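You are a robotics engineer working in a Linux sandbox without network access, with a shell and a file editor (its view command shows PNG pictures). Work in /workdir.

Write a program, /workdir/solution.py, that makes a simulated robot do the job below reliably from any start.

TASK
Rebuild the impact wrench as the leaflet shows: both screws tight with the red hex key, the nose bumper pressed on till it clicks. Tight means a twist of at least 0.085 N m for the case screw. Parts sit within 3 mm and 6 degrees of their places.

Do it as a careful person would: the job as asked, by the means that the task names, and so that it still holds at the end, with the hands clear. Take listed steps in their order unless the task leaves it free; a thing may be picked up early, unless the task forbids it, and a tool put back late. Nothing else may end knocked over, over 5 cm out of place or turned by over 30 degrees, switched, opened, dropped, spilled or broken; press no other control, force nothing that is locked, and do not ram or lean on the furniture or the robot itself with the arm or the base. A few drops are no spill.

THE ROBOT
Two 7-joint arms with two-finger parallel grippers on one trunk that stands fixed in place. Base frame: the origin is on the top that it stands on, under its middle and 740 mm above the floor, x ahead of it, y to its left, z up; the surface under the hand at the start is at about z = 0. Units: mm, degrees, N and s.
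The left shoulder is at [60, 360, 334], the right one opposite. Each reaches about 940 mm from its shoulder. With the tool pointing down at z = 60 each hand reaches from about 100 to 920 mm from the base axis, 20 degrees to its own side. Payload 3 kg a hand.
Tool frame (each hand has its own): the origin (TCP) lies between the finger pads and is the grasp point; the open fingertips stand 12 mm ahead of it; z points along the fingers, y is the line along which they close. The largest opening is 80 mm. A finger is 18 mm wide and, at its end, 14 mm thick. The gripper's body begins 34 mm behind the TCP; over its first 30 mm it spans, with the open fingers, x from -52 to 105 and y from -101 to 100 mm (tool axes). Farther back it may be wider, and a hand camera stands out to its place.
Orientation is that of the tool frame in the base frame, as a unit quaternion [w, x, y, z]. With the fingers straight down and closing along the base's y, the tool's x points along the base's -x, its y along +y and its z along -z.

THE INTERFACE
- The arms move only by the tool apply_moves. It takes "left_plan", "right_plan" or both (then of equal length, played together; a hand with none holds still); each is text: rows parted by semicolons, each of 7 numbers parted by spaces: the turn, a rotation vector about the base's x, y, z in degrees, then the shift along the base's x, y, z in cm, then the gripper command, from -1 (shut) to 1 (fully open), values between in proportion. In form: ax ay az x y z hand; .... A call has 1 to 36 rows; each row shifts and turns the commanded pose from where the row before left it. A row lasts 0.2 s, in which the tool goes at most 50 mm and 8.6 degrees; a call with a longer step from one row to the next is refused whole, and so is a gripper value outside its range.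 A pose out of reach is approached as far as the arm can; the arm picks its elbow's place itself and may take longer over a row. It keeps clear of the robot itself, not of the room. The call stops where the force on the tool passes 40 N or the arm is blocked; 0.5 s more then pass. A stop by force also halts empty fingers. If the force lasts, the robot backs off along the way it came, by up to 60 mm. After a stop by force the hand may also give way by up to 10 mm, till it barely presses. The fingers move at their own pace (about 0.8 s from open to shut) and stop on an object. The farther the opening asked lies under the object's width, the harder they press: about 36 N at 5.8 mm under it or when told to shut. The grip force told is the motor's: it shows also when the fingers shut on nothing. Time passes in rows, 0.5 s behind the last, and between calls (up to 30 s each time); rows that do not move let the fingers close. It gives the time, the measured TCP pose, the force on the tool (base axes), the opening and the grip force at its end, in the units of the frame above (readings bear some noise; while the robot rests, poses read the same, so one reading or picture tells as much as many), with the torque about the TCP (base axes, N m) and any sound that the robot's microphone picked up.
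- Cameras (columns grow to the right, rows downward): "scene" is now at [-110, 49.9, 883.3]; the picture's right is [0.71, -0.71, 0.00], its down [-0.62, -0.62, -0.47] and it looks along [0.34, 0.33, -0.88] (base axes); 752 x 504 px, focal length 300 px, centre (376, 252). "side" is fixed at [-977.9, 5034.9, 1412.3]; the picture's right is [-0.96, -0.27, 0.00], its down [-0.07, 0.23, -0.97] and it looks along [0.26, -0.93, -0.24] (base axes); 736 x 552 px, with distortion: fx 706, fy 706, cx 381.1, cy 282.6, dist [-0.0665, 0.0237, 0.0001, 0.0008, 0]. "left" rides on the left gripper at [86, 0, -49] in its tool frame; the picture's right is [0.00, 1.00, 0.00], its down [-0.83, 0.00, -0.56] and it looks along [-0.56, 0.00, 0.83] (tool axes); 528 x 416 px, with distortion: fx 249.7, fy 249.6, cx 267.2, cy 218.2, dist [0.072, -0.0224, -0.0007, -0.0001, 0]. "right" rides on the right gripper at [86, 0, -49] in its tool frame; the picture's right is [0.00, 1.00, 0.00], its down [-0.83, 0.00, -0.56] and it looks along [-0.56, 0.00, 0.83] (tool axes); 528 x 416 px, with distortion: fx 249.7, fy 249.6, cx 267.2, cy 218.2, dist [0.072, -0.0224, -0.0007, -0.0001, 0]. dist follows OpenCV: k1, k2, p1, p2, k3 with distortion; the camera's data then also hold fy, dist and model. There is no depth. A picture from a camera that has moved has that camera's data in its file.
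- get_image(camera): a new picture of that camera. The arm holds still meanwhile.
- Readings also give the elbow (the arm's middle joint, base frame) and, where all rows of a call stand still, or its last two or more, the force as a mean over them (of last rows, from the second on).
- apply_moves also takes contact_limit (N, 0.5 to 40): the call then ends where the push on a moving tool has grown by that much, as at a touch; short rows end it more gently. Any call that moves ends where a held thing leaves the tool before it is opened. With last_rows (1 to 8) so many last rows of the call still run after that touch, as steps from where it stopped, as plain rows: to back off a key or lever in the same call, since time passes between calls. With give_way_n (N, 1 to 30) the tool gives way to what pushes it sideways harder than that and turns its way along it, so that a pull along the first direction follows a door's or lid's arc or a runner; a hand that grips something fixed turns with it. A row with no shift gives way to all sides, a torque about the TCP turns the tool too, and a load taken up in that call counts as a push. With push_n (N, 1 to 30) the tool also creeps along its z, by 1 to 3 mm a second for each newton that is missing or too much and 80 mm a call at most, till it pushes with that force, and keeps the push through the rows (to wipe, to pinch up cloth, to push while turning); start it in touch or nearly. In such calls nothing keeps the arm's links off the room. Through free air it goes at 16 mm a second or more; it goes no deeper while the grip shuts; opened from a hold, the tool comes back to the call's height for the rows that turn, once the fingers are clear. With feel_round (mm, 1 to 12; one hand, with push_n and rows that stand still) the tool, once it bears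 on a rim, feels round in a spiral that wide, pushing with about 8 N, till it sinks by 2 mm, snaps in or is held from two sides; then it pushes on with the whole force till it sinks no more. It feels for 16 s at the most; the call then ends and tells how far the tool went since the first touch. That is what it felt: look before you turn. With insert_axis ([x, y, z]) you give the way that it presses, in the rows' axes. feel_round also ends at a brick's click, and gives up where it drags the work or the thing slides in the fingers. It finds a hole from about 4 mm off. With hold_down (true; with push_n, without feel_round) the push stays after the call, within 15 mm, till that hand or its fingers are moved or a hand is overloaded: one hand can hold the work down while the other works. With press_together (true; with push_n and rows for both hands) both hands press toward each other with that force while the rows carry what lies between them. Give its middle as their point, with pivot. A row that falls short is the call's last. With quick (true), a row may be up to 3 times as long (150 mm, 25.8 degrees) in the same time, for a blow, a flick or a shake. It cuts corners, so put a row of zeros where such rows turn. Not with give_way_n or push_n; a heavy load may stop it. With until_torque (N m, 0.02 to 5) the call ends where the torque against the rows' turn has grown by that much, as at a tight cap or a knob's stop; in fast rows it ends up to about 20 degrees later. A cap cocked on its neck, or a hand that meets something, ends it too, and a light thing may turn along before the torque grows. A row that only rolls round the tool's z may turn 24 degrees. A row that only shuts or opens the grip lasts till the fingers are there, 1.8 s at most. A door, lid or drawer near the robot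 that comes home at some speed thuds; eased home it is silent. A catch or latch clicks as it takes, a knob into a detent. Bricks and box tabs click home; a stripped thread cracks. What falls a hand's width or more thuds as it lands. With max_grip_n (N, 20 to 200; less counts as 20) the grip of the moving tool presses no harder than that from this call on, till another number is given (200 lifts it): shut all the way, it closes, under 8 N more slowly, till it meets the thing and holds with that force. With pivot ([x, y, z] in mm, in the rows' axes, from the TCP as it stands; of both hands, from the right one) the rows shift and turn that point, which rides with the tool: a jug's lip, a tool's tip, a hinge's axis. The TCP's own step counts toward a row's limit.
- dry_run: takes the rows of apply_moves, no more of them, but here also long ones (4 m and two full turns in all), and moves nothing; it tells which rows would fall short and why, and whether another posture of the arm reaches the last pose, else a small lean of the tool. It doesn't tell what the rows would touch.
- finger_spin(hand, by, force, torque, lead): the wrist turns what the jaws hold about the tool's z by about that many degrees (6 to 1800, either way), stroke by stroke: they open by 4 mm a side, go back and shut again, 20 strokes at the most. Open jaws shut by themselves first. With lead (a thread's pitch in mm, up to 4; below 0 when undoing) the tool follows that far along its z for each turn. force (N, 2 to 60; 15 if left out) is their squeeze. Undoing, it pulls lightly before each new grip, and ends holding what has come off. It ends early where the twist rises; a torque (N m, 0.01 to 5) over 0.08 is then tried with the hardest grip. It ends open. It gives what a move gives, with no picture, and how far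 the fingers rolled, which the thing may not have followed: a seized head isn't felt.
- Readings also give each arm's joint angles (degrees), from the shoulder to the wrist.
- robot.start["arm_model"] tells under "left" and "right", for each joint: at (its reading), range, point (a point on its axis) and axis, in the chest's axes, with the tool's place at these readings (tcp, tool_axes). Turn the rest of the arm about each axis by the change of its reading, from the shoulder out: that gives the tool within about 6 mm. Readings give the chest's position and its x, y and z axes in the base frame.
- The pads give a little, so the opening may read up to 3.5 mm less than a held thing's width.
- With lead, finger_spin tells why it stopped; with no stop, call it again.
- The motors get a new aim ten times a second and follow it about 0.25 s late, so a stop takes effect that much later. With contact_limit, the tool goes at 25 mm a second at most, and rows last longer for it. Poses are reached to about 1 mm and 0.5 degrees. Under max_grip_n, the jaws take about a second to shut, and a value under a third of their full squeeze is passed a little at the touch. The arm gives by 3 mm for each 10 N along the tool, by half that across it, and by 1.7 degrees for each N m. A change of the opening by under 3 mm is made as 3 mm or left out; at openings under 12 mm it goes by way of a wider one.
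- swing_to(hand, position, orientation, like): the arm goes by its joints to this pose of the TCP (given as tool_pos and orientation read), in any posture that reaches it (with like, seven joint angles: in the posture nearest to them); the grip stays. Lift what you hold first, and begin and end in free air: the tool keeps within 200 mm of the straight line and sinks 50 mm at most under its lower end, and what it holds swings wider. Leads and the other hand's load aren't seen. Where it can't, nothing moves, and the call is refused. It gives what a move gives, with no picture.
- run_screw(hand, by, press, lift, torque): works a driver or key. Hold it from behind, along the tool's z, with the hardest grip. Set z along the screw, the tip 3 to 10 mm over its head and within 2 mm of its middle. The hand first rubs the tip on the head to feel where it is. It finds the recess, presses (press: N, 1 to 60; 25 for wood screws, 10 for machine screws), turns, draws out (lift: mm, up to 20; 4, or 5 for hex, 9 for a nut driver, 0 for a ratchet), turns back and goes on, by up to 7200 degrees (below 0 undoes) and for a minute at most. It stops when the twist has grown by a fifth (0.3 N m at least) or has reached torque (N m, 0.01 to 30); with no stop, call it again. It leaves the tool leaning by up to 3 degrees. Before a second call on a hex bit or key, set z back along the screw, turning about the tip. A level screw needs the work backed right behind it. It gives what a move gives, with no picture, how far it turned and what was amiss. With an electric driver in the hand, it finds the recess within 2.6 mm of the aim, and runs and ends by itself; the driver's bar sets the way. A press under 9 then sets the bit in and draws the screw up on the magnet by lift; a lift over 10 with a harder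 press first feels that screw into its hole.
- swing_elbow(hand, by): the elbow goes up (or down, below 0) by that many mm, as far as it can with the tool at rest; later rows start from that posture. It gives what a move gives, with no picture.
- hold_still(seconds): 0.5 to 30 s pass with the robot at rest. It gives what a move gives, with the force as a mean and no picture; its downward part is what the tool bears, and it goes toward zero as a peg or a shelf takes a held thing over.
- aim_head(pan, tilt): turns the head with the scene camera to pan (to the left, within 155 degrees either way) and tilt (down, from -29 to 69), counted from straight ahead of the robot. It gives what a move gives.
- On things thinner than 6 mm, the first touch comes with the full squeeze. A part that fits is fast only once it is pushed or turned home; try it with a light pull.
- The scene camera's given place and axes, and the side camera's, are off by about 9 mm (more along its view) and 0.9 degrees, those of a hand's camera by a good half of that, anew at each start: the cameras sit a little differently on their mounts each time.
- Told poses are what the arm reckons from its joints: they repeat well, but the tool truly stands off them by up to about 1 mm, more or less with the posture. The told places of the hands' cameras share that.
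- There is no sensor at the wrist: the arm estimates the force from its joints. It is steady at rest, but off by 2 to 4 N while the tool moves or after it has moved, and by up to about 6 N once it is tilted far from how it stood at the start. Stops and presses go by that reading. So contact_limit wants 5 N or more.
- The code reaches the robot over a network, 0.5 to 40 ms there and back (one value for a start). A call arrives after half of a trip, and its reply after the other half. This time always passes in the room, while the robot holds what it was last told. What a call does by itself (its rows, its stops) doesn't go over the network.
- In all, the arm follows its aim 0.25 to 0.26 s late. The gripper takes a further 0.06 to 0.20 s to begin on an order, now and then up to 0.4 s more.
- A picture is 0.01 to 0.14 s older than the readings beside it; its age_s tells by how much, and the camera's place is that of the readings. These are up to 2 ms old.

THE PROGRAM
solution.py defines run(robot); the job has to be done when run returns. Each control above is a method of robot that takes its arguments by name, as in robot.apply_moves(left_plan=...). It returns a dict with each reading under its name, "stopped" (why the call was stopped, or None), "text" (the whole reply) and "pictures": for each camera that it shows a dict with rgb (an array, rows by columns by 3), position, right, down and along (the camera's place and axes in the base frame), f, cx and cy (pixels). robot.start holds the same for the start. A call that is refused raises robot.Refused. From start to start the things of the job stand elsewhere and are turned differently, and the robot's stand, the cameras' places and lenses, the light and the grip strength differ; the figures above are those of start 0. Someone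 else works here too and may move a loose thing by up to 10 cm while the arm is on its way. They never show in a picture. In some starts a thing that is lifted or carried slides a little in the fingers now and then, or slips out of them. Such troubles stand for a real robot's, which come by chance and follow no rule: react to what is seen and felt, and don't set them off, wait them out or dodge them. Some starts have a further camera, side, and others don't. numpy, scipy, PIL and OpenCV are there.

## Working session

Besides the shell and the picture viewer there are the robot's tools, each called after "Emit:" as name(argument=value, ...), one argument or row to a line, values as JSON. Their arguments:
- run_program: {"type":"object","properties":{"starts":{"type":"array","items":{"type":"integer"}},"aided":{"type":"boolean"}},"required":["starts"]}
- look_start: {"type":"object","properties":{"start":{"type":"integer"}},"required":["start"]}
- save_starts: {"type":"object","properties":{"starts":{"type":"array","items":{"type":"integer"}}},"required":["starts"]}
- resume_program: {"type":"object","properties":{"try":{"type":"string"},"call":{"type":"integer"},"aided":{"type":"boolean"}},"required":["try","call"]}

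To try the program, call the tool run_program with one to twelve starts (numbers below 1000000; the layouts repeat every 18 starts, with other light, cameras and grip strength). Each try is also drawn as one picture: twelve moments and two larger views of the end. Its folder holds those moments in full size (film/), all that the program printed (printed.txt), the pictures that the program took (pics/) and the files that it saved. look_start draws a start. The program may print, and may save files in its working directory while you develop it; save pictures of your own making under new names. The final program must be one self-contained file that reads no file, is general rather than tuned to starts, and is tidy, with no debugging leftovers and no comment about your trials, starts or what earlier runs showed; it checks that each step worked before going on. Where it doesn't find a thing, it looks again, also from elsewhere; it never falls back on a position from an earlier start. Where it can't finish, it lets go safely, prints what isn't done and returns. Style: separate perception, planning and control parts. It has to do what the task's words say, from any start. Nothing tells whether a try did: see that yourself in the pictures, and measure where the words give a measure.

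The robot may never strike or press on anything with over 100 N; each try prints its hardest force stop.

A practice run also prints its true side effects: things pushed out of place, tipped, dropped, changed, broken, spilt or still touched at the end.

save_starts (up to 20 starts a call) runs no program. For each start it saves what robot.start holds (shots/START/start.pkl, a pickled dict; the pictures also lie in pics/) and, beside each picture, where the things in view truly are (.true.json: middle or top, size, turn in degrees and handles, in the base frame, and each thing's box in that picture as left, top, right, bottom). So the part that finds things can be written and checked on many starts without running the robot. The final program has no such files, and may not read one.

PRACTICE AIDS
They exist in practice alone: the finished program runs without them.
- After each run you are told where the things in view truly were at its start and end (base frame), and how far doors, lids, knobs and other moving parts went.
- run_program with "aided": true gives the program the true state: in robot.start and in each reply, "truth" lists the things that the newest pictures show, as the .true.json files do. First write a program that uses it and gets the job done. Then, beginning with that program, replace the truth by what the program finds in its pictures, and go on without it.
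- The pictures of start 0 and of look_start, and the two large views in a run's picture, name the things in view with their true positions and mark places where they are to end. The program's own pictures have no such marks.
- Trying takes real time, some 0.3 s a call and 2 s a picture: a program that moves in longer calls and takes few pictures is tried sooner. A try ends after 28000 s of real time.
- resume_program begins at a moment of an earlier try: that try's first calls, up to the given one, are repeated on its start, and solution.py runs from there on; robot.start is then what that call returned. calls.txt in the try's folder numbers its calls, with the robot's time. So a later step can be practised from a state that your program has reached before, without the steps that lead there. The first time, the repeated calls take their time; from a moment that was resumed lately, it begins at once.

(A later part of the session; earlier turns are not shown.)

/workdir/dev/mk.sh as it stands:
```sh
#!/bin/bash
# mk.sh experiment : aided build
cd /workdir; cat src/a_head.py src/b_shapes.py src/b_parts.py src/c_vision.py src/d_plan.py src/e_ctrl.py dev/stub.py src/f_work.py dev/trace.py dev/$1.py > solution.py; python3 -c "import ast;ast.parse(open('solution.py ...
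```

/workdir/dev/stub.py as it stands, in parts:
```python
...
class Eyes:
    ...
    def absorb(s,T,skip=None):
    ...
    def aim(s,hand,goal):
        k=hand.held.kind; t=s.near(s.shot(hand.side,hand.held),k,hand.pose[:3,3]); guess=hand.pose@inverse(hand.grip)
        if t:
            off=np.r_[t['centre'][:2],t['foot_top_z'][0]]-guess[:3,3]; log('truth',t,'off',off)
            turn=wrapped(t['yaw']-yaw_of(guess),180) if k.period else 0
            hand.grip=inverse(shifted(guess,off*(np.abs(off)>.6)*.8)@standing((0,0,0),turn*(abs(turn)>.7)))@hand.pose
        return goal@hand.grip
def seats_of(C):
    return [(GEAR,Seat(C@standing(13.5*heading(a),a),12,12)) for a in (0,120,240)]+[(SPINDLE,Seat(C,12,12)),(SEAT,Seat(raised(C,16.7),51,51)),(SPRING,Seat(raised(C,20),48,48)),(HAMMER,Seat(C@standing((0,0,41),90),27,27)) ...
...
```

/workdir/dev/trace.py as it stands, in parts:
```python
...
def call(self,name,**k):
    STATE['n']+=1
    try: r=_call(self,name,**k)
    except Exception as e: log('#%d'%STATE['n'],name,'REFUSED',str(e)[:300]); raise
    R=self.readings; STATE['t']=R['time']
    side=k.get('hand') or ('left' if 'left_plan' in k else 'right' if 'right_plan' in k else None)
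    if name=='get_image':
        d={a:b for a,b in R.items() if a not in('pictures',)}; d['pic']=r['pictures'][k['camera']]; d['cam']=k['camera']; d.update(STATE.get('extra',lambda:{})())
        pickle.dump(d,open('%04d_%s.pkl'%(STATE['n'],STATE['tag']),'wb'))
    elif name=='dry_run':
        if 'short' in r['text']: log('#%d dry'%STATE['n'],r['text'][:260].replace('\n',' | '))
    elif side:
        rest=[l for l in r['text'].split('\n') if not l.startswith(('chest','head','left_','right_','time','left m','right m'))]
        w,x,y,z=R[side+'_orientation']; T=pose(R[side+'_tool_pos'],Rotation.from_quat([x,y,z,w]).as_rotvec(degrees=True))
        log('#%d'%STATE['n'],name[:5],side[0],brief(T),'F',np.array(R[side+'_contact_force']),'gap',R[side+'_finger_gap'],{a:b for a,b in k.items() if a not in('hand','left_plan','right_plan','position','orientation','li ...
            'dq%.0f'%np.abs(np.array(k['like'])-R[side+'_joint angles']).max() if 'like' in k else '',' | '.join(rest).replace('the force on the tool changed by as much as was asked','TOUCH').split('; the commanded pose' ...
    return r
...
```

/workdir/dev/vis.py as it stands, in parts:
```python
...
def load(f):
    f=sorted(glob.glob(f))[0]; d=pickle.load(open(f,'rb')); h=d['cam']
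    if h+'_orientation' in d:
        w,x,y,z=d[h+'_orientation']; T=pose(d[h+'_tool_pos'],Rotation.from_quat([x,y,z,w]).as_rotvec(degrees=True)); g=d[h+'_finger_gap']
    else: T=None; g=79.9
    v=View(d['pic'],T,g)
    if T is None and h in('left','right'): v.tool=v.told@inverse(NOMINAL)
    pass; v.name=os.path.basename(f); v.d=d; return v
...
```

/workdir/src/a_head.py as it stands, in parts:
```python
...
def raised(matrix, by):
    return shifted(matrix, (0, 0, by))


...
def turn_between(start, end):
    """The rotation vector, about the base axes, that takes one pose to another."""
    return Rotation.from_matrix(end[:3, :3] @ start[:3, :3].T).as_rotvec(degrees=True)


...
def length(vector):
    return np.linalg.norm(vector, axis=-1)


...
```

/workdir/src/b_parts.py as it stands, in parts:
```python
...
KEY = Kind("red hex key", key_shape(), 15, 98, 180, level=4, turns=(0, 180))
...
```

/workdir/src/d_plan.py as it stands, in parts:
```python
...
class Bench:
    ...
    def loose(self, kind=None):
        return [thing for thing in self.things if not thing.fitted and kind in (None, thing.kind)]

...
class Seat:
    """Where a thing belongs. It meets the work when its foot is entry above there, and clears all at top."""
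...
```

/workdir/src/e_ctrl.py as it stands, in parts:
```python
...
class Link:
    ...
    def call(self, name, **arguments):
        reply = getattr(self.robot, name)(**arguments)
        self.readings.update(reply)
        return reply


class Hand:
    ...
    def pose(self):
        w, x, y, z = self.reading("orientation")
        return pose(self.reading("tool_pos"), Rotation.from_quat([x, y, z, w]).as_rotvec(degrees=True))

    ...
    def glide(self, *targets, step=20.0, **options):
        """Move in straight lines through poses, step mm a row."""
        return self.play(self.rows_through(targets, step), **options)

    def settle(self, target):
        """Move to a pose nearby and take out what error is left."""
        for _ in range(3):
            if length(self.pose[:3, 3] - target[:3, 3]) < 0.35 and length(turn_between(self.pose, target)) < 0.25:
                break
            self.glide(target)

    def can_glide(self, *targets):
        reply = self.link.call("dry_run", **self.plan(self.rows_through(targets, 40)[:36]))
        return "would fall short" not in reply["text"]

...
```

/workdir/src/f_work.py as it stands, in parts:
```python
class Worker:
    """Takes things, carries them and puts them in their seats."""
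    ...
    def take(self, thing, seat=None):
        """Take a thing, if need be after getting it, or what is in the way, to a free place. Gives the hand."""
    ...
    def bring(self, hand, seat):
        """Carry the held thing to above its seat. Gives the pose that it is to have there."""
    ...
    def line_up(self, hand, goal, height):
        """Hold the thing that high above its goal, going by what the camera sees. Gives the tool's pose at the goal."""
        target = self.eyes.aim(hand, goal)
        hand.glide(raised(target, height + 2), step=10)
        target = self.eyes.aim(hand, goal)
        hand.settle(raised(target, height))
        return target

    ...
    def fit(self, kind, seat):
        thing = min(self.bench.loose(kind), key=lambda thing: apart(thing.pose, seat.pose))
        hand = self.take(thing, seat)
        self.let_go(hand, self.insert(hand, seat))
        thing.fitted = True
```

```bash
cd /workdir/runs/015_start2 && grep -v -e '> park' -e swing log.txt | sed -e "s/'name': //; s/'size': \[[^]]*\], //; s/'centre': //" | cut -c1-230 | awk '/fit spring seat/{p=1} p' | head -190
```

```text
 123.9  > fit spring seat seat<285.0 0.0 86.7 y-0.0 t0.0>
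 123.9    > take seat<157.0 127.0 0.0 y-0.0 t0.0> seat<285.0 0.0 86.7 y-0.0 t0.0>
 123.9      > grasp seat<157.0 127.0 0.0 y-0.0 t0.0> Reach(right <157.0 127.0 18.5 y-30.0 t0.0> hover114 c29 q[ 96.  12. -17. 138.   7.  31. 104.])
 133.3        #126 apply r <157.1 127.3 131.5 y-29.9 t0.2> F [ 0.5 -0.1 -1.3] gap 37.7   right joints allow a turn about the tool's z of: [20.0, -360.0]
 133.3        > find right seat<157.0 127.0 0.0 y-0.0 t0.0>
 133.3          truth {'spring seat', [157.0, 127.0, 6.0], 'yaw': 157.0, 'tilt': 0, 'foot_top_z': [0.0, 12.0]}
 134.7        #128 apply r <157.0 126.7 58.9 y-29.9 t0.2> F [1.2 0.3 0.4] gap 37.7   right joints allow a turn about the tool's z of: [40.0, -360.0]
 134.7        > find right seat<157.0 127.0 0.0 y-0.0 t0.0>
 134.7          truth {'spring seat', [157.0, 127.0, 6.0], 'yaw': 157.0, 'tilt': 0, 'foot_top_z': [0.0, 12.0]}
 137.0        #131 apply r <157.7 126.7 18.6 y-29.9 t0.2> F [ 0.2  0.5 -0.6] gap 37.7 {'contact_limit': 8}  right joints allow a turn about the tool's z of: [40.0, -360.0]
 137.7        #132 apply r <156.6 126.6 18.6 y-30.3 t0.3> F [ 1.3 -1.  -1.7] gap 37.7   right joints allow a turn about the tool's z of: [40.0, -360.0]
 138.4        #133 apply r <156.6 126.8 18.8 y-30.3 t0.3> F [ 1.3 -1.  -1.7] gap 37.7   right joints allow a turn about the tool's z of: [40.0, -360.0]
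 139.1        #134 apply r <157.1 127.8 18.7 y-29.8 t0.3> F [ 1.3 -1.8 -1.3] gap 37.7   right joints allow a turn about the tool's z of: [40.0, -360.0]
 140.4        #135 apply r <157.2 127.8 18.7 y-29.7 t0.3> F [-0.3 -2.5 -1.6] gap 21.4   right joints allow a turn about the tool's z of: [40.0, -360.0]
 140.4        > in_hand right
 140.4          truth {'spring seat', [158.0, 129.0, 6.0], 'yaw': 157.0, 'tilt': 0, 'foot_top_z': [0.0, 12.0]}
 141.3        #137 apply r <156.8 127.4 32.6 y-29.7 t0.3> F [-0.3 -0.9 -2.7] gap 21.4   right joints allow a turn about the tool's z of: [40.0, -360.0]
 143.0        #139 apply r <157.0 127.6 139.1 y-29.7 t0.3> F [ 2.4 -0.3 -2.3] gap 21.4   right joints allow a turn about the tool's z of: [40.0, -320.0]
 143.0      < grasp True
 143.0    < take right
 143.0    > insert right seat<285.0 0.0 86.7 y-0.0 t0.0>
 143.0      > bring right seat<285.0 0.0 86.7 y-0.0 t0.0>
 146.6      < bring <285.0 0.0 86.7 y59.7 t0.0>
 146.6      > aim right <285.0 0.0 86.7 y59.7 t0.0>
 146.6        truth {'spring seat', [285.0, 1.0, 166.0], 'yaw': -143.0, 'tilt': 0, 'foot_top_z': [160.0, 172.0]} off [0.2 1.3 0.2]
 146.6      < aim <284.4 -0.5 105.4 y30.0 t0.3>
 147.5      #144 apply r <284.3 -0.8 161.1 y30.1 t0.2> F [ 1.5 -0.1  0.5] gap 21.4   right joints allow a turn about the tool's z of: [90.0, -240.0]
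 147.5      > aim right <285.0 0.0 86.7 y59.7 t0.0>
 147.5        truth {'spring seat', [285.0, 0.0, 149.0], 'yaw': -143.0, 'tilt': 0, 'foot_top_z': [142.0, 155.0]} off [ 0.1  0.4 -0.4]
 147.5      < aim <284.4 -0.5 105.4 y30.0 t0.3>
 148.2      #146 apply r <284.1 0.2 159.6 y29.5 t0.7> F [ 3.4  1.8 -0.8] gap 21.4   right joints allow a turn about the tool's z of: [90.0, -230.0]
 148.9      #147 apply r <285.4 -0.6 159.6 y30.3 t0.1> F [ 2.9  0.7 -2.5] gap 21.4   right joints allow a turn about the tool's z of: [90.0, -230.0]
 149.7      #148 apply r <283.4 -0.8 158.9 y29.8 t0.7> F [0.  0.6 0.6] gap 21.4   right joints allow a turn about the tool's z of: [90.0, -240.0]
 157.4      #149 apply r <284.2 -0.4 105.2 y30.2 t0.5> F [ 2.2 -1.  -1.2] gap 21.4 {'contact_limit': 6}  right joints allow a turn about the tool's z of: [100.0, -240.0]
 158.5      #150 apply r <284.4 -0.2 105.1 y30.2 t0.5> F [ 1.7 -1.3 -0.4] gap 21.4 {'contact_limit': 6}  right joints allow a turn about the tool's z of: [100.0, -240.0] | stopped in row 2 (right hand): TOUCH
 158.5    < insert <285.0 0.0 86.7 y59.7 t0.0>
 158.5    > let_go right <285.0 0.0 86.7 y59.7 t0.0>
 159.6      #151 apply r <284.4 -0.3 105.0 y30.2 t0.5> F [ 1.9 -1.1 -1.2] gap 29.2   right joints allow a turn about the tool's z of: [100.0, -240.0]
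 160.5      #152 apply r <284.0 -0.8 120.4 y30.2 t0.5> F [-0.3  0.2 -0.2] gap 29.2   right joints allow a turn about the tool's z of: [90.0, -230.0]
 161.6      #154 apply r <284.0 -0.7 174.6 y30.2 t0.5> F [ 0.1 -0.4 -0.6] gap 29.2   right joints allow a turn about the tool's z of: [90.0, -240.0]
 161.6      > find right seat<285.0 0.0 86.7 y59.7 t0.0>
 161.6        truth {'spring seat', [285.0, 0.0, 93.0], 'yaw': -143.0, 'tilt': 0, 'foot_top_z': [87.0, 99.0]}
 161.6  > fit hammer spring seat<285.0 0.0 90.0 y-0.0 t0.0>
 161.6    > take spring<102.0 217.0 0.0 y-0.0 t0.0> seat<285.0 0.0 90.0 y-0.0 t0.0>
 161.6      > grasp spring<102.0 217.0 0.0 y-0.0 t0.0> Reach(right <103.3 213.4 21.1 y110.0 t8.0> hover112 c50 q[ 82.  18.   2. 130.   6.  25. -31.])
 168.8        #158 apply r <108.2 199.0 131.9 y110.3 t8.0> F [ 0.8  0.3 -1.3] gap 49.3   right joints allow a turn about the tool's z of: [170.0, -220.0]
 168.8        > find right spring<102.0 217.0 0.0 y-0.0 t0.0>
 168.8          truth {'hammer spring', [102.0, 217.0, 11.0], 'yaw': -16.0, 'tilt': 0, 'foot_top_z': [0.0, 22.0]}
 170.2        #160 apply r <106.3 208.0 60.3 y109.8 t8.0> F [ 0.3 -0.8  0.8] gap 49.3   right joints allow a turn about the tool's z of: [40.0, -30.0]
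 170.2        > find right spring<102.0 217.0 0.0 y-0.0 t0.0>
 170.2          truth {'hammer spring', [102.0, 217.0, 11.0], 'yaw': -16.0, 'tilt': 0, 'foot_top_z': [0.0, 22.0]}
 172.3        #163 apply r <102.5 213.5 21.6 y109.7 t7.9> F [ 0.6  0.7 -0.2] gap 49.3 {'contact_limit': 8}  right joints allow a turn about the tool's z of: [40.0, -30.0]
 173.0        #164 apply r <103.1 213.3 20.3 y110.2 t8.0> F [0.5 0.9 0.1] gap 49.3   right joints allow a turn about the tool's z of: [40.0, -30.0]
 173.7        #165 apply r <103.6 213.7 22.3 y110.3 t8.0> F [1.5 0.9 1.1] gap 49.3   right joints allow a turn about the tool's z of: [40.0, -30.0]
 174.4        #166 apply r <103.5 213.7 21.0 y109.7 t7.9> F [-1.2  3.1  0.2] gap 49.3   right joints allow a turn about the tool's z of: [40.0, -30.0]
 175.7        #167 apply r <103.3 212.8 21.2 y109.8 t8.1> F [0.5 1.4 1.6] gap 31.6   right joints allow a turn about the tool's z of: [40.0, -30.0]
 175.7        > in_hand right
 175.7          truth {'hammer spring', [102.0, 217.0, 11.0], 'yaw': -16.0, 'tilt': 0, 'foot_top_z': [0.0, 22.0]}
 176.7        #169 apply r <103.2 212.7 35.3 y109.8 t8.0> F [-0.3 -0.2 -0.9] gap 31.6   right joints allow a turn about the tool's z of: [40.0, -30.0]
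 178.4        #171 apply r <103.3 212.7 141.8 y109.8 t8.0> F [ 1.5  1.2 -1. ] gap 31.6   right joints allow a turn about the tool's z of: [70.0, -60.0]
 178.4      < grasp True
 178.4    < take right
 178.4    > insert right seat<285.0 0.0 90.0 y-0.0 t0.0>
 178.4      > bring right seat<285.0 0.0 90.0 y-0.0 t0.0>
 179.9      < bring <285.0 0.0 90.0 y-19.8 t0.0>
 179.9      > aim right <285.0 0.0 90.0 y-19.8 t0.0>
 179.9        truth {'hammer spring', [285.0, -1.0, 171.0], 'yaw': -36.0, 'tilt': 0, 'foot_top_z': [160.0, 182.0]} off [ 0.3 -0.3  0.3]
 179.9      < aim <284.8 -4.4 111.2 y90.0 t8.1>
 180.9      #175 apply r <284.6 -4.0 164.9 y89.9 t8.3> F [ 0.   0.5 -2.3] gap 31.6   right joints allow a turn about the tool's z of: [160.0, -170.0]
 180.9      > aim right <285.0 0.0 90.0 y-19.8 t0.0>
 180.9        truth {'hammer spring', [285.0, 0.0, 155.0], 'yaw': -36.0, 'tilt': 0, 'foot_top_z': [144.0, 166.0]} off [ 0.2 -0.5  0.3]
 180.9      < aim <284.8 -4.4 111.2 y90.0 t8.1>
 181.7      #177 apply r <285.5 -3.9 162.1 y89.8 t7.6> F [ 0.7  0.2 -0.7] gap 31.6   right joints allow a turn about the tool's z of: [160.0, -170.0]
 182.4      #178 apply r <284.6 -4.7 161.6 y89.9 t8.2> F [ 0.5  0.2 -0.5] gap 31.6   right joints allow a turn about the tool's z of: [160.0, -170.0]
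 183.1      #179 apply r <284.5 -4.5 162.3 y90.3 t8.2> F [ 1.4  0.2 -2.2] gap 31.6   right joints allow a turn about the tool's z of: [160.0, -170.0]
 191.0      #180 apply r <284.4 -4.2 110.6 y89.8 t8.1> F [-0.4  0.5  0.8] gap 31.6 {'contact_limit': 6}  right joints allow a turn about the tool's z of: [170.0, -160.0] | stopped in row 36 (right hand): TOUCH
 191.0    < insert <285.0 0.0 90.0 y-19.8 t0.0>
 191.0    > let_go right <285.0 0.0 90.0 y-19.8 t0.0>
 192.1      #181 apply r <284.4 -4.2 110.5 y89.8 t8.1> F [-0.2  0.7  0.3] gap 41.5   right joints allow a turn about the tool's z of: [170.0, -160.0]
 193.0      #182 apply r <284.4 -4.5 124.9 y89.8 t8.1> F [-0.2  2.8 -0.6] gap 41.5   right joints allow a turn about the tool's z of: [160.0, -160.0]
 194.1      #184 apply r <284.7 -4.3 176.0 y89.9 t8.3> F [-0.8 -0.5  0.2] gap 41.5   right joints allow a turn about the tool's z of: [160.0, -170.0]
 194.1      > find right spring<285.0 0.0 90.0 y-19.8 t0.0>
 194.1        truth {'hammer spring', [285.0, 0.0, 101.0], 'yaw': -36.0, 'tilt': 0, 'foot_top_z': [90.0, 112.0]}
 194.1  > fit striking hammer seat<285.0 0.0 111.0 y90.0 t0.0>
 194.1    > take hammer<296.0 279.0 0.0 y177.0 t0.0> seat<285.0 0.0 111.0 y90.0 t0.0>
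 194.1      > grasp hammer<296.0 279.0 0.0 y177.0 t0.0> Reach(right <296.0 279.0 15.0 y177.0 t0.0> hover117 c16 q[  67.   37.    3.   96.   -2.   47. -106.])
 198.7        #187 apply r <295.5 279.0 131.4 y177.1 t0.3> F [-0.1 -0.9  1.1] gap 67.7   right joints allow a turn about the tool's z of: [250.0, -130.0]
 198.7        > find right hammer<296.0 279.0 0.0 y177.0 t0.0>
 198.7          truth {'striking hammer', [296.0, 279.0, 13.0], 'yaw': 177.0, 'tilt': 0, 'foot_top_z': [0.0, 27.0]}
 200.0        #189 apply r <297.1 279.6 55.0 y177.1 t0.4> F [0.4 1.6 1.2] gap 67.7   right joints allow a turn about the tool's z of: [250.0, -130.0]
 200.0        > find right hammer<296.0 279.0 0.0 y177.0 t0.0>
 200.0          truth {'striking hammer', [296.0, 279.0, 13.0], 'yaw': 177.0, 'tilt': 0, 'foot_top_z': [0.0, 27.0]}
 202.3        #192 apply r <295.8 278.0 16.2 y176.7 t0.2> F [ 1.8 -1.  -1.5] gap 67.7 {'contact_limit': 8}  right joints allow a turn about the tool's z of: [230.0, -130.0]
 203.1        #193 apply r <296.0 279.4 15.1 y176.7 t0.3> F [ 1.   0.2 -2.8] gap 67.7   right joints allow a turn about the tool's z of: [230.0, -130.0]
 203.8        #194 apply r <296.0 279.3 15.0 y177.3 t0.4> F [-1.1 -1.  -1.6] gap 67.7   right joints allow a turn about the tool's z of: [230.0, -130.0]
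 204.5        #195 apply r <296.0 278.4 15.0 y177.3 t0.5> F [-0.7  0.6  0. ] gap 67.7   right joints allow a turn about the tool's z of: [230.0, -130.0]
 206.1        #196 apply r <296.0 278.4 14.9 y177.3 t0.5> F [-0.5  1.1 -0.1] gap 52.0   right joints allow a turn about the tool's z of: [230.0, -130.0]
 206.1        > in_hand right
 206.1          truth {'striking hammer', [296.0, 279.0, 13.0], 'yaw': 177.0, 'tilt': 0, 'foot_top_z': [0.0, 27.0]}
 207.0        #198 apply r <295.6 277.8 29.6 y177.3 t0.5> F [ 2.1 -1.1 -4.6] gap 52.0   right joints allow a turn about the tool's z of: [240.0, -130.0]
 208.7        #200 apply r <296.0 277.5 134.0 y177.3 t0.4> F [ 0.7  0.8 -3.6] gap 52.0   right joints allow a turn about the tool's z of: [250.0, -130.0]
 208.7      < grasp True
 208.7    < take right
 208.7    > insert right seat<285.0 0.0 111.0 y90.0 t0.0>
 208.7      > bring right seat<285.0 0.0 111.0 y90.0 t0.0>
 211.2      < bring <285.0 0.0 111.0 y90.0 t0.0>
 211.2      > aim right <285.0 0.0 111.0 y90.0 t0.0>
 211.2        truth {'striking hammer', [285.0, 0.0, 173.0], 'yaw': 90.0, 'tilt': 0, 'foot_top_z': [160.0, 187.0]} off [-0.4  0.2 -0.1]
 211.2      < aim <284.4 -0.0 125.9 y90.3 t0.5>
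 212.2      #204 apply r <283.7 -0.3 157.4 y90.3 t0.6> F [ 1.4  0.8 -4.5] gap 52.0   right joints allow a turn about the tool's z of: [150.0, -170.0]
 212.2      > aim right <285.0 0.0 111.0 y90.0 t0.0>
 212.2        truth {'striking hammer', [284.0, 0.0, 156.0], 'yaw': 90.0, 'tilt': 0, 'foot_top_z': [142.0, 169.0]} off [-0.3  0.2 -0.5]
 212.2      < aim <284.4 -0.0 125.9 y90.3 t0.5>
 212.9      #206 apply r <285.0 0.1 156.4 y90.2 t0.6> F [ 1.1  0.5 -2.4] gap 52.0   right joints allow a turn about the tool's z of: [150.0, -170.0]
 213.6      #207 apply r <283.7 0.6 156.1 y90.3 t0.6> F [ 0.8  0.  -4. ] gap 52.0   right joints allow a turn about the tool's z of: [150.0, -170.0]
 214.3      #208 apply r <284.6 -0.4 155.0 y90.2 t0.6> F [ 1.9  0.9 -3.4] gap 52.0   right joints allow a turn about the tool's z of: [150.0, -170.0]
 219.3      #209 apply r <284.8 -0.4 126.7 y90.3 t0.6> F [-0.8 -0.3 -3.2] gap 52.0 {'contact_limit': 6}  right joints allow a turn about the tool's z of: [150.0, -170.0] | stopped in row 22 (right hand): TOUCH
 219.3    < insert <285.0 0.0 111.0 y90.0 t0.0>
 219.3    > let_go right <285.0 0.0 111.0 y90.0 t0.0>
 220.4      #210 apply r <284.9 -0.3 126.7 y90.2 t0.6> F [-1.  -0.4 -0.8] gap 59.8   right joints allow a turn about the tool's z of: [150.0, -170.0]
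 221.3      #211 apply r <284.4 -0.9 141.6 y90.3 t0.6> F [-0.3 -1.8  0.2] gap 59.8   right joints allow a turn about the tool's z of: [150.0, -170.0]
 222.2      #213 apply r <285.3 -0.4 175.5 y90.3 t0.6> F [ 0.8  0.2 -0.9] gap 59.8   right joints allow a turn about the tool's z of: [150.0, -180.0]
 222.2      > find right hammer<285.0 0.0 111.0 y90.0 t0.0>
 222.2        truth {'striking hammer', [285.0, 0.0, 125.0], 'yaw': 90.0, 'tilt': 0, 'foot_top_z': [111.0, 138.0]}
 222.2  > fit square drive anvil seat<285.0 0.0 131.0 y90.0 t0.0>
 222.2    > take anvil<506.0 84.0 0.0 y147.0 t0.0> seat<285.0 0.0 131.0 y90.0 t0.0>
 222.2      > grasp anvil<506.0 84.0 0.0 y147.0 t0.0> Reach(right <506.0 84.0 26.0 y12.0 t0.0> hover106 c50 q[ 47.  29.  -2. 110.   1.  42.  32.])
 226.9        #217 apply r <505.8 84.2 131.6 y12.0 t0.1> F [ 1.5  0.1 -1.9] gap 35.0   right joints allow a turn about the tool's z of: [120.0, -270.0]
 226.9        > find right anvil<506.0 84.0 0.0 y147.0 t0.0>
 226.9          truth {'square drive anvil', [506.0, 84.0, 25.0], 'yaw': 147.0, 'tilt': 0, 'foot_top_z': [0.0, 49.0]}
 228.0        #219 apply r <505.9 83.8 73.8 y12.0 t0.1> F [1.9 1.8 0.3] gap 35.0   right joints allow a turn about the tool's z of: [120.0, -270.0]
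 228.0        > find right anvil<506.0 84.0 0.0 y147.0 t0.0>
 228.0          truth {'square drive anvil', [506.0, 84.0, 25.0], 'yaw': 147.0, 'tilt': 0, 'foot_top_z': [0.0, 49.0]}
 230.5        #222 apply r <506.3 84.0 25.6 y12.0 t0.0> F [ 0.2  2.6 -1.6] gap 35.0 {'contact_limit': 8}  right joints allow a turn about the tool's z of: [120.0, -280.0]
 231.2        #223 apply r <506.3 84.0 25.8 y12.0 t0.1> F [ 0.2  2.6 -1.6] gap 35.0   right joints allow a turn about the tool's z of: [120.0, -280.0]
 231.9        #224 apply r <505.4 84.3 25.8 y12.0 t0.5> F [-0.2  1.8  0.1] gap 35.0   right joints allow a turn about the tool's z of: [120.0, -280.0]
 232.7        #225 apply r <506.4 83.7 26.2 y12.0 t0.1> F [ 0.3  1.5 -0.1] gap 35.0   right joints allow a turn about the tool's z of: [120.0, -280.0]
 234.0        #226 apply r <506.4 83.9 26.2 y12.0 t0.2> F [-0.6  2.  -0.7] gap 18.4   right joints allow a turn about the tool's z of: [120.0, -280.0]
 234.0        > in_hand right
 234.0          truth {'square drive anvil', [506.0, 84.0, 25.0], 'yaw': 147.0, 'tilt': 0, 'foot_top_z': [0.0, 49.0]}
 234.9        #228 apply r <506.1 83.4 41.1 y12.0 t0.1> F [ 0.7  0.1 -3.2] gap 18.4   right joints allow a turn about the tool's z of: [120.0, -280.0]
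 236.6        #230 apply r <506.1 83.3 146.1 y12.0 t0.0> F [ 2.1  0.2 -0.3] gap 18.4   right joints allow a turn about the tool's z of: [120.0, -270.0]
 236.6      < grasp True
 236.6    < take right
 236.6    > insert right seat<285.0 0.0 131.0 y90.0 t0.0>
 236.6      > bring right seat<285.0 0.0 131.0 y90.0 t0.0>
 239.0      < bring <285.0 0.0 131.0 y90.0 t0.0>
 239.0      > aim right <285.0 0.0 131.0 y90.0 t0.0>
 239.0        truth {'square drive anvil', [285.0, 0.0, 185.0], 'yaw': 90.0, 'tilt': 0, 'foot_top_z': [161.0, 210.0]} off [ 0.1  0.6 -0.1]
 239.0      < aim <285.1 -0.4 157.2 y-45.0 t0.2>
 239.9      #234 apply r <285.3 -0.2 169.9 y-44.9 t0.2> F [ 1.2 -2.6 -3.2] gap 18.4   right joints allow a turn about the tool's z of: [10.0, -310.0]
 239.9      > aim right <285.0 0.0 131.0 y90.0 t0.0>
 239.9        truth {'square drive anvil', [285.0, 1.0, 168.0], 'yaw': 90.0, 'tilt': 0, 'foot_top_z': [143.0, 193.0]} off [-0.1  0.7 -0.7]
 239.9      < aim <285.1 -1.0 157.8 y-45.0 t0.2>
 240.7      #236 apply r <284.9 -0.2 169.0 y-44.9 t0.5> F [ 1.9 -1.7 -1.6] gap 18.4   right joints allow a turn about the tool's z of: [10.0, -310.0]
 241.4      #237 apply r <284.9 -1.4 168.9 y-44.9 t0.4> F [ 1.4 -0.1 -1.1] gap 18.4   right joints allow a turn about the tool's z of: [10.0, -310.0]
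 242.2      #238 apply r <285.0 -1.4 168.5 y-44.9 t0.3> F [ 1.6  0.3 -0.3] gap 18.4   right joints allow a turn about the tool's z of: [10.0, -310.0]
 244.6      #239 apply r <285.0 -1.3 157.3 y-44.9 t0.5> F [0.  1.  0.6] gap 18.4 {'contact_limit': 6}  right joints allow a turn about the tool's z of: [10.0, -310.0] | stopped in row 10 (right hand): TOUCH
 244.6    < insert <285.0 0.0 131.0 y90.0 t0.0>
 244.6    > let_go right <285.0 0.0 131.0 y90.0 t0.0>
 245.8      #240 apply r <285.0 -1.3 157.2 y-44.9 t0.5> F [-0.2  0.7  0.3] gap 26.5   right joints allow a turn about the tool's z of: [10.0, -310.0]
 246.7      #241 apply r <285.2 -1.4 172.9 y-44.9 t0.5> F [ 1.7  1.  -0.5] gap 26.5   right joints allow a turn about the tool's z of: [10.0, -310.0]
 247.8      #243 apply r <284.8 -1.5 216.4 y-44.9 t0.5> F [ 0.4 -0.4  0.7] gap 26.5   right joints allow a turn about the tool's z of: [20.0, -320.0]
 247.8      > find right anvil<285.0 0.0 131.0 y90.0 t0.0>
 247.8        truth {'square drive anvil', [285.0, 0.0, 155.0], 'yaw': 90.0, 'tilt': 0, 'foot_top_z': [131.0, 180.0]}
 247.8  > fit thrust washer seat<285.0 0.0 140.5 y-0.0 t0.0>
 247.8    > take washer<290.0 -125.0 12.0 y-0.0 t0.0> seat<285.0 0.0 140.5 y-0.0 t0.0>
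 247.8      > grasp washer<290.0 -125.0 12.0 y-0.0 t0.0> Reach(left <288.7 -125.7 23.1 y-150.0 t8.0> hover110 c121 q[103.  21. -34. 129.   6.  35. -85.])
 262.6        #249 apply l <275.3 -133.1 131.4 y-150.0 t8.0> F [ 1.5  1.8 -0.8] gap 52.0   left joints allow a turn about the tool's z of: [140.0, -210.0]
 262.6        > find left washer<290.0 -125.0 12.0 y-0.0 t0.0>
 262.6          truth {'thrust washer', [290.0, -125.0, 14.0], 'yaw': -90.0, 'tilt': 0, 'foot_top_z': [12.0, 15.0]}
 264.0        #251 apply l <284.2 -129.1 63.5 y-150.0 t8.0> F [ 0.1 -1.8 -0.2] gap 52.0   left joints allow a turn about the tool's z of: [170.0, -170.0]
 264.0        > find left washer<290.0 -125.0 12.0 y-0.0 t0.0>
 264.0          truth {'thrust washer', [290.0, -125.0, 14.0], 'yaw': -90.0, 'tilt': 0, 'foot_top_z': [12.0, 15.0]}
 266.3        #254 apply l <288.3 -125.6 22.9 y-150.0 t8.0> F [ 0.  -0.6  0.3] gap 52.0 {'contact_limit': 8}  left joints allow a turn about the tool's z of: [170.0, -160.0]
 267.0        #255 apply l <288.3 -125.5 23.1 y-150.0 t8.0> F [ 0.3 -0.3  0.3] gap 52.0   left joints allow a turn about the tool's z of: [170.0, -160.0]
 267.7        #256 apply l <289.6 -125.5 23.0 y-150.0 t8.0> F [-0.4  0.7  0.1] gap 52.0   left joints allow a turn about the tool's z of: [170.0, -160.0]
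 268.4        #257 apply l <288.8 -125.9 23.1 y-150.0 t8.2> F [-0.8 -0.5 -1.2] gap 52.0   left joints allow a turn about the tool's z of: [170.0, -160.0]
 270.0        #258 apply l <288.5 -125.7 23.0 y-150.0 t8.3> F [-0.7 -0.4 -0.8] gap 33.7   left joints allow a turn about the tool's z of: [170.0, -160.0]
 270.0        > in_hand left
 270.0          truth {'thrust washer', [290.0, -125.0, 14.0], 'yaw': -90.0, 'tilt': 0, 'foot_top_z': [12.0, 15.0]}
 271.0        #260 apply l <288.1 -125.8 37.8 y-150.0 t8.3> F [ 0.3 -1.5 -1.2] gap 33.7   left joints allow a turn about the tool's z of: [170.0, -160.0]
 272.5        #262 apply l <288.5 -125.2 131.0 y-150.0 t8.3> F [1. 1. 0.] gap 33.7   left joints allow a turn about the tool's z of: [130.0, -210.0]
 272.5      < grasp True
 272.5    < take left
 272.5    > insert left seat<285.0 0.0 140.5 y-0.0 t0.0>
 272.5      > bring left seat<285.0 0.0 140.5 y-0.0 t0.0>
 275.8      < bring <285.0 0.0 140.5 y60.0 t0.0>
 275.8      > aim left <285.0 0.0 140.5 y60.0 t0.0>
 275.8        truth {'thrust washer', [285.0, 0.0, 204.0], 'yaw': -30.0, 'tilt': 0, 'foot_top_z': [203.0, 206.0]} off [-0.1  0.4  0.4]
```

View /workdir/runs/015_start2/film.png

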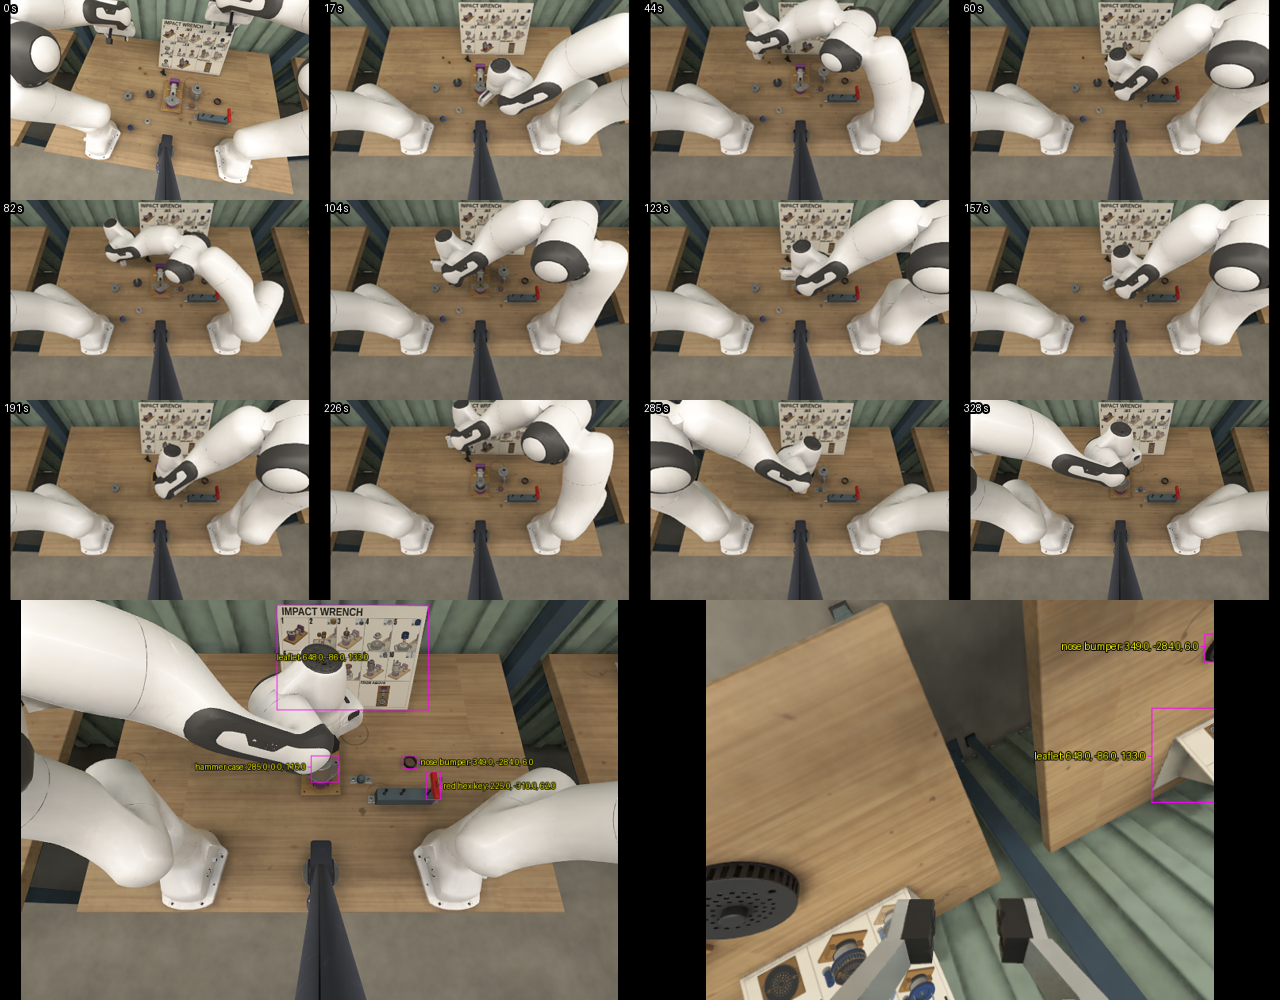

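```bash
cd /workdir && grep -v -e '> park' -e swing runs/015_start2/log.txt | sed -e "s/'name': //; s/'size': \[[^]]*\], //; s/'centre': //; s/ [a-z]* joints allow[^]]*\]//" | cut -c1-200 | tail -52 | grep -e contact_l -e truth -e feel -e gap.3[0-3] | tail -22
python3 - <<'EOF'
s=open('/workdir/dev/trace.py').read()
s=s.replace("'time','left m','right m'))]","'time','left m','right m','left j','right j'))]")
open('/workdir/dev/trace.py','w').write(s)
s=open('/workdir/src/e_ctrl.py').read()
a=s.index('    def settle(');b=s.index('    def can_glide')
s=s[:a]+'''    def settle(self, target):
        """Take out the error that is left at the end of a move, if it is more than the arm's usual one."""
        for _ in range(2):
            if length(self.pose[:3, 3] - target[:3, 3]) > 0.8 or length(turn_between(self.pose, target)) > 0.6:
                self.glide(target)

'''+s[b:]
open('/workdir/src/e_ctrl.py','w').write(s)
s=open('/workdir/dev/stub.py').read()
s+='''
def resumed(robot,start,done):
    d=pickle.load(open('/workdir/shots/%d/start.pkl'%start,'rb')); robot.start.setdefault('arm_model',d['arm_model'])
    w=Worker(robot); T=[t for f in sorted(glob.glob('/workdir/shots/%d/pics/*.true.json'%start)) for t in [json.load(open(f))['things']]]
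    for t in T: w.eyes.absorb(t)
    for k,seat in seats_of(w.bench.plate)[:done]:
        t=w.bench.loose(k)[0]; t.pose=seat.pose; t.fitted=True
    return w
import glob,json
'''
open('/workdir/dev/stub.py','w').write(s)
EOF
cat > dev/e11.py <<'EOF'
def run(robot):
    w=resumed(robot,2,10); S=seats_of(w.bench.plate)
    for k,seat in S[10:12]: w.fit(k,seat)
    key=w.bench.loose(KEY)[0]; home=key.pose
    heads=[Seat(raised(s.pose,72),0,29) for k,s in S[10:12]]
    for s in heads: s.any_turn=True
    h=w.take(key,heads[0])
    goal=w.bring(h,heads[0]); T=w.line_up(h,goal,6)
    r=w.link.call('run_screw',hand=h.side,by=720,press=10,lift=5,torque=0.12); print(r['text']); w.eyes.aim(h,goal)
    print([t for t in w.link.readings['truth'] if 'screw' in t['name']])
EOF
dev/mk.sh e11
```

```text
 277.5      #269 apply l <284.9 -1.7 194.5 y-89.6 t8.3> F [ 0.5 -0.3  0.3] gap 33.7  
 278.2      #270 apply l <285.0 -1.7 194.5 y-90.1 t8.2> F [ 1.6 -0.4  0.5] gap 33.7  
 285.1      #271 apply l <285.2 -2.3 151.4 y-90.1 t8.2> F [ 0.5  1.  -0.1] gap 33.7 {'contact_limit': 6}  | stopped in row 31 (left hand): TOUCH
 288.3        truth {'thrust washer', [285.0, 0.0, 140.0], 'yaw': -30.0, 'tilt': 0, 'foot_top_z': [139.0, 142.0]}
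 292.6          truth {'hammer case', [379.0, -139.0, 46.0], 'yaw': -172.0, 'tilt': 0, 'foot_top_z': [0.0, 91.0]}
 293.5          truth {'hammer case', [379.0, -139.0, 46.0], 'yaw': -172.0, 'tilt': 0, 'foot_top_z': [0.0, 91.0]}
 295.6        #283 apply l <379.0 -139.0 92.6 y-52.4 t0.4> F [0.9 0.  0.4] gap 47.9 {'contact_limit': 8} 
 297.6        #285 apply l <378.9 -138.8 92.6 y-52.0 t0.2> F [ 1.1  0.4 -0.4] gap 31.3  
 297.6          truth {'hammer case', [379.0, -139.0, 46.0], 'yaw': -172.0, 'tilt': 0, 'foot_top_z': [0.0, 91.0]}
 298.6        #287 apply l <378.2 -138.3 107.7 y-52.0 t0.1> F [ 0.4  1.5 -2.2] gap 31.3  
 300.3        #289 apply l <378.7 -137.9 213.0 y-52.0 t0.1> F [ 1.  -0.1 -3.3] gap 31.3  
 304.2        truth {'hammer case', [286.0, 0.0, 248.0], 'yaw': 90.0, 'tilt': 0, 'foot_top_z': [202.0, 293.0]} off [ 0.2  0.2 -0.2]
 305.4      #294 apply l <284.9 0.3 277.2 y-149.6 t0.6> F [-0.4 -1.2 -0.8] gap 31.3  
 305.4        truth {'hammer case', [285.0, 0.0, 230.0], 'yaw': 90.0, 'tilt': 0, 'foot_top_z': [185.0, 276.0]} off [ 1.  -0.2  0.4]
 306.1      #296 apply l <284.8 0.2 276.0 y-150.3 t0.2> F [ 0.  -0.8 -0.9] gap 31.3  
 306.8      #297 apply l <283.7 0.3 275.3 y-149.7 t0.5> F [ 1.4 -0.1 -1.6] gap 31.3  
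 307.5      #298 apply l <284.6 0.1 275.9 y-149.8 t0.2> F [ 0.8  1.  -2.4] gap 31.3  
 315.2      #299 apply l <284.1 -0.3 221.6 y-149.8 t0.2> F [-0.3  0.5 -1.7] gap 31.3 {'contact_limit': 6} 
 322.9      #300 apply l <284.4 -0.2 167.5 y-149.8 t0.2> F [ 1.1 -0.5 -1.4] gap 31.3 {'contact_limit': 6} 
 324.7      #301 apply l <284.8 -0.2 162.6 y-149.7 t0.1> F [-0.5  2.1 -2.3] gap 31.3 {'contact_limit': 6}  | stopped in row 6 (left hand): TOUCH
 327.7        truth {'hammer case', [285.0, 0.0, 116.0], 'yaw': 90.0, 'tilt': 0, 'foot_top_z': [70.0, 161.0]}
```

Emit:
resume_program(
  try="015_start2",
  call=306,
  aided=true,
)

```text
start 2: the program ran to its end; ended at 476 s after 78 calls; force stops 0; side effects: wrench key is still touched; picture: runs/016_start2/film.png
truly, at the start (base frame, mm): planet gear middle [488.0, 207.0, 5.0], turned 170.0 degrees; planet gear middle [204.0, -68.0, 5.0], turned -76.0 degrees; planet gear middle [524.0, 251.0, 5.0], turned -5.0 degrees; ring gear spindle middle [336.0, 144.0, 34.0], turned -145.0 degrees; spring seat middle [157.0, 127.0, 6.0], turned 157.0 degrees; hammer spring middle [102.0, 217.0, 11.0], turned -16.0 degrees; striking hammer middle [296.0, 279.0, 13.0], turned 177.0 degrees; square drive anvil middle [506.0, 84.0, 25.0], turned 147.0 degrees; thrust washer middle [290.0, -125.0, 14.0], turned -90.0 degrees; hammer case middle [379.0, -139.0, 46.0], turned -172.0 degrees; case screw middle [225.0, -185.0, 40.0], turned -90.0 degrees; case screw middle [225.0, -235.0, 40.0], turned -90.0 degrees; nose bumper middle [349.0, -284.0, 6.0], turned -13.0 degrees; leaflet middle [648.0, -86.0, 133.0], turned -91.0 degrees; red hex key middle [225.0, -310.0, 62.0], turned 0.0 degrees
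truly, at the end (base frame, mm): planet gear middle [278.0, 11.0, 75.0], turned -144.0 degrees; planet gear middle [299.0, 0.0, 75.0], turned -121.0 degrees; planet gear middle [278.0, -12.0, 75.0], turned -50.0 degrees; ring gear spindle middle [285.0, 0.0, 104.0], turned -145.0 degrees; spring seat middle [285.0, 0.0, 92.0], turned -143.0 degrees; hammer spring middle [285.0, 0.0, 100.0], turned -36.0 degrees; striking hammer middle [285.0, 0.0, 125.0], turned 90.0 degrees; square drive anvil middle [285.0, 0.0, 155.0], turned 90.0 degrees; thrust washer middle [285.0, 0.0, 140.0], turned -30.0 degrees; hammer case middle [285.0, 0.0, 116.0], turned 90.0 degrees; case screw middle [285.0, 41.0, 103.0], turned -121.0 degrees; case screw middle [285.0, -41.0, 105.0], turned 90.0 degrees; nose bumper middle [349.0, -284.0, 6.0], turned -13.0 degrees; red hex key middle [284.0, 41.0, 195.0], turned -62.0 degrees; leaflet middle [648.0, -86.0, 133.0], turned -91.0 degrees
time: 475.8
left_tool_pos: [283.5, 40.4, 246.9]
left_orientation: [-0.006, 0.859, -0.512, 0.003]
left_contact_force: [-0.7, 0.8, -0.3]
left_wrist_torque: [-0.05, -0.01, 0.03]
left_finger_gap: 15.0
left_finger_force: 36.0
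left_joint angles: [68.4, -20.9, -13.6, 153.9, -7.7, 46.8, -180.6]
left_elbow: [63.9, 401.9, 658.0]
right_tool_pos: [145.7, -903.8, 318.1]
right_orientation: [0.096, 0.166, 0.966, 0.174]
right_contact_force: [-1.0, -0.7, 0.6]
right_wrist_torque: [-0.19, -0.02, -0.08]
right_finger_gap: 26.5
right_finger_force: 0.0
right_joint angles: [37.9, -21.5, -117.3, 104.9, -1.7, 80.1, -58.5]
right_elbow: [-13.9, -510.9, 613.9]
chest position: [0.1, -0.0, 334.0]
chest axes: [[1.0, 0.0, 0.0], [0.0, 1.0, 0.0], [0.0, 0.0, 1.0]]
head pan, tilt: [0.1, 68.8]
turned: 718.0
[{'name': 'case screw', 'centre': [285.0, 41.0, 103.0], 'size': [10.0, 10.0, 72.0], 'yaw': -121.0, 'tilt': 0, 'foot_top_z': [67.0, 139.0]}, {'name': 'case screw', 'centre': [285.0, -41.0, 105.0], 'size': [10.0, 10.0, 72.0], 'yaw': 90.0, 'tilt': 0, 'foot_top_z': [69.0, 141.0]}]
```

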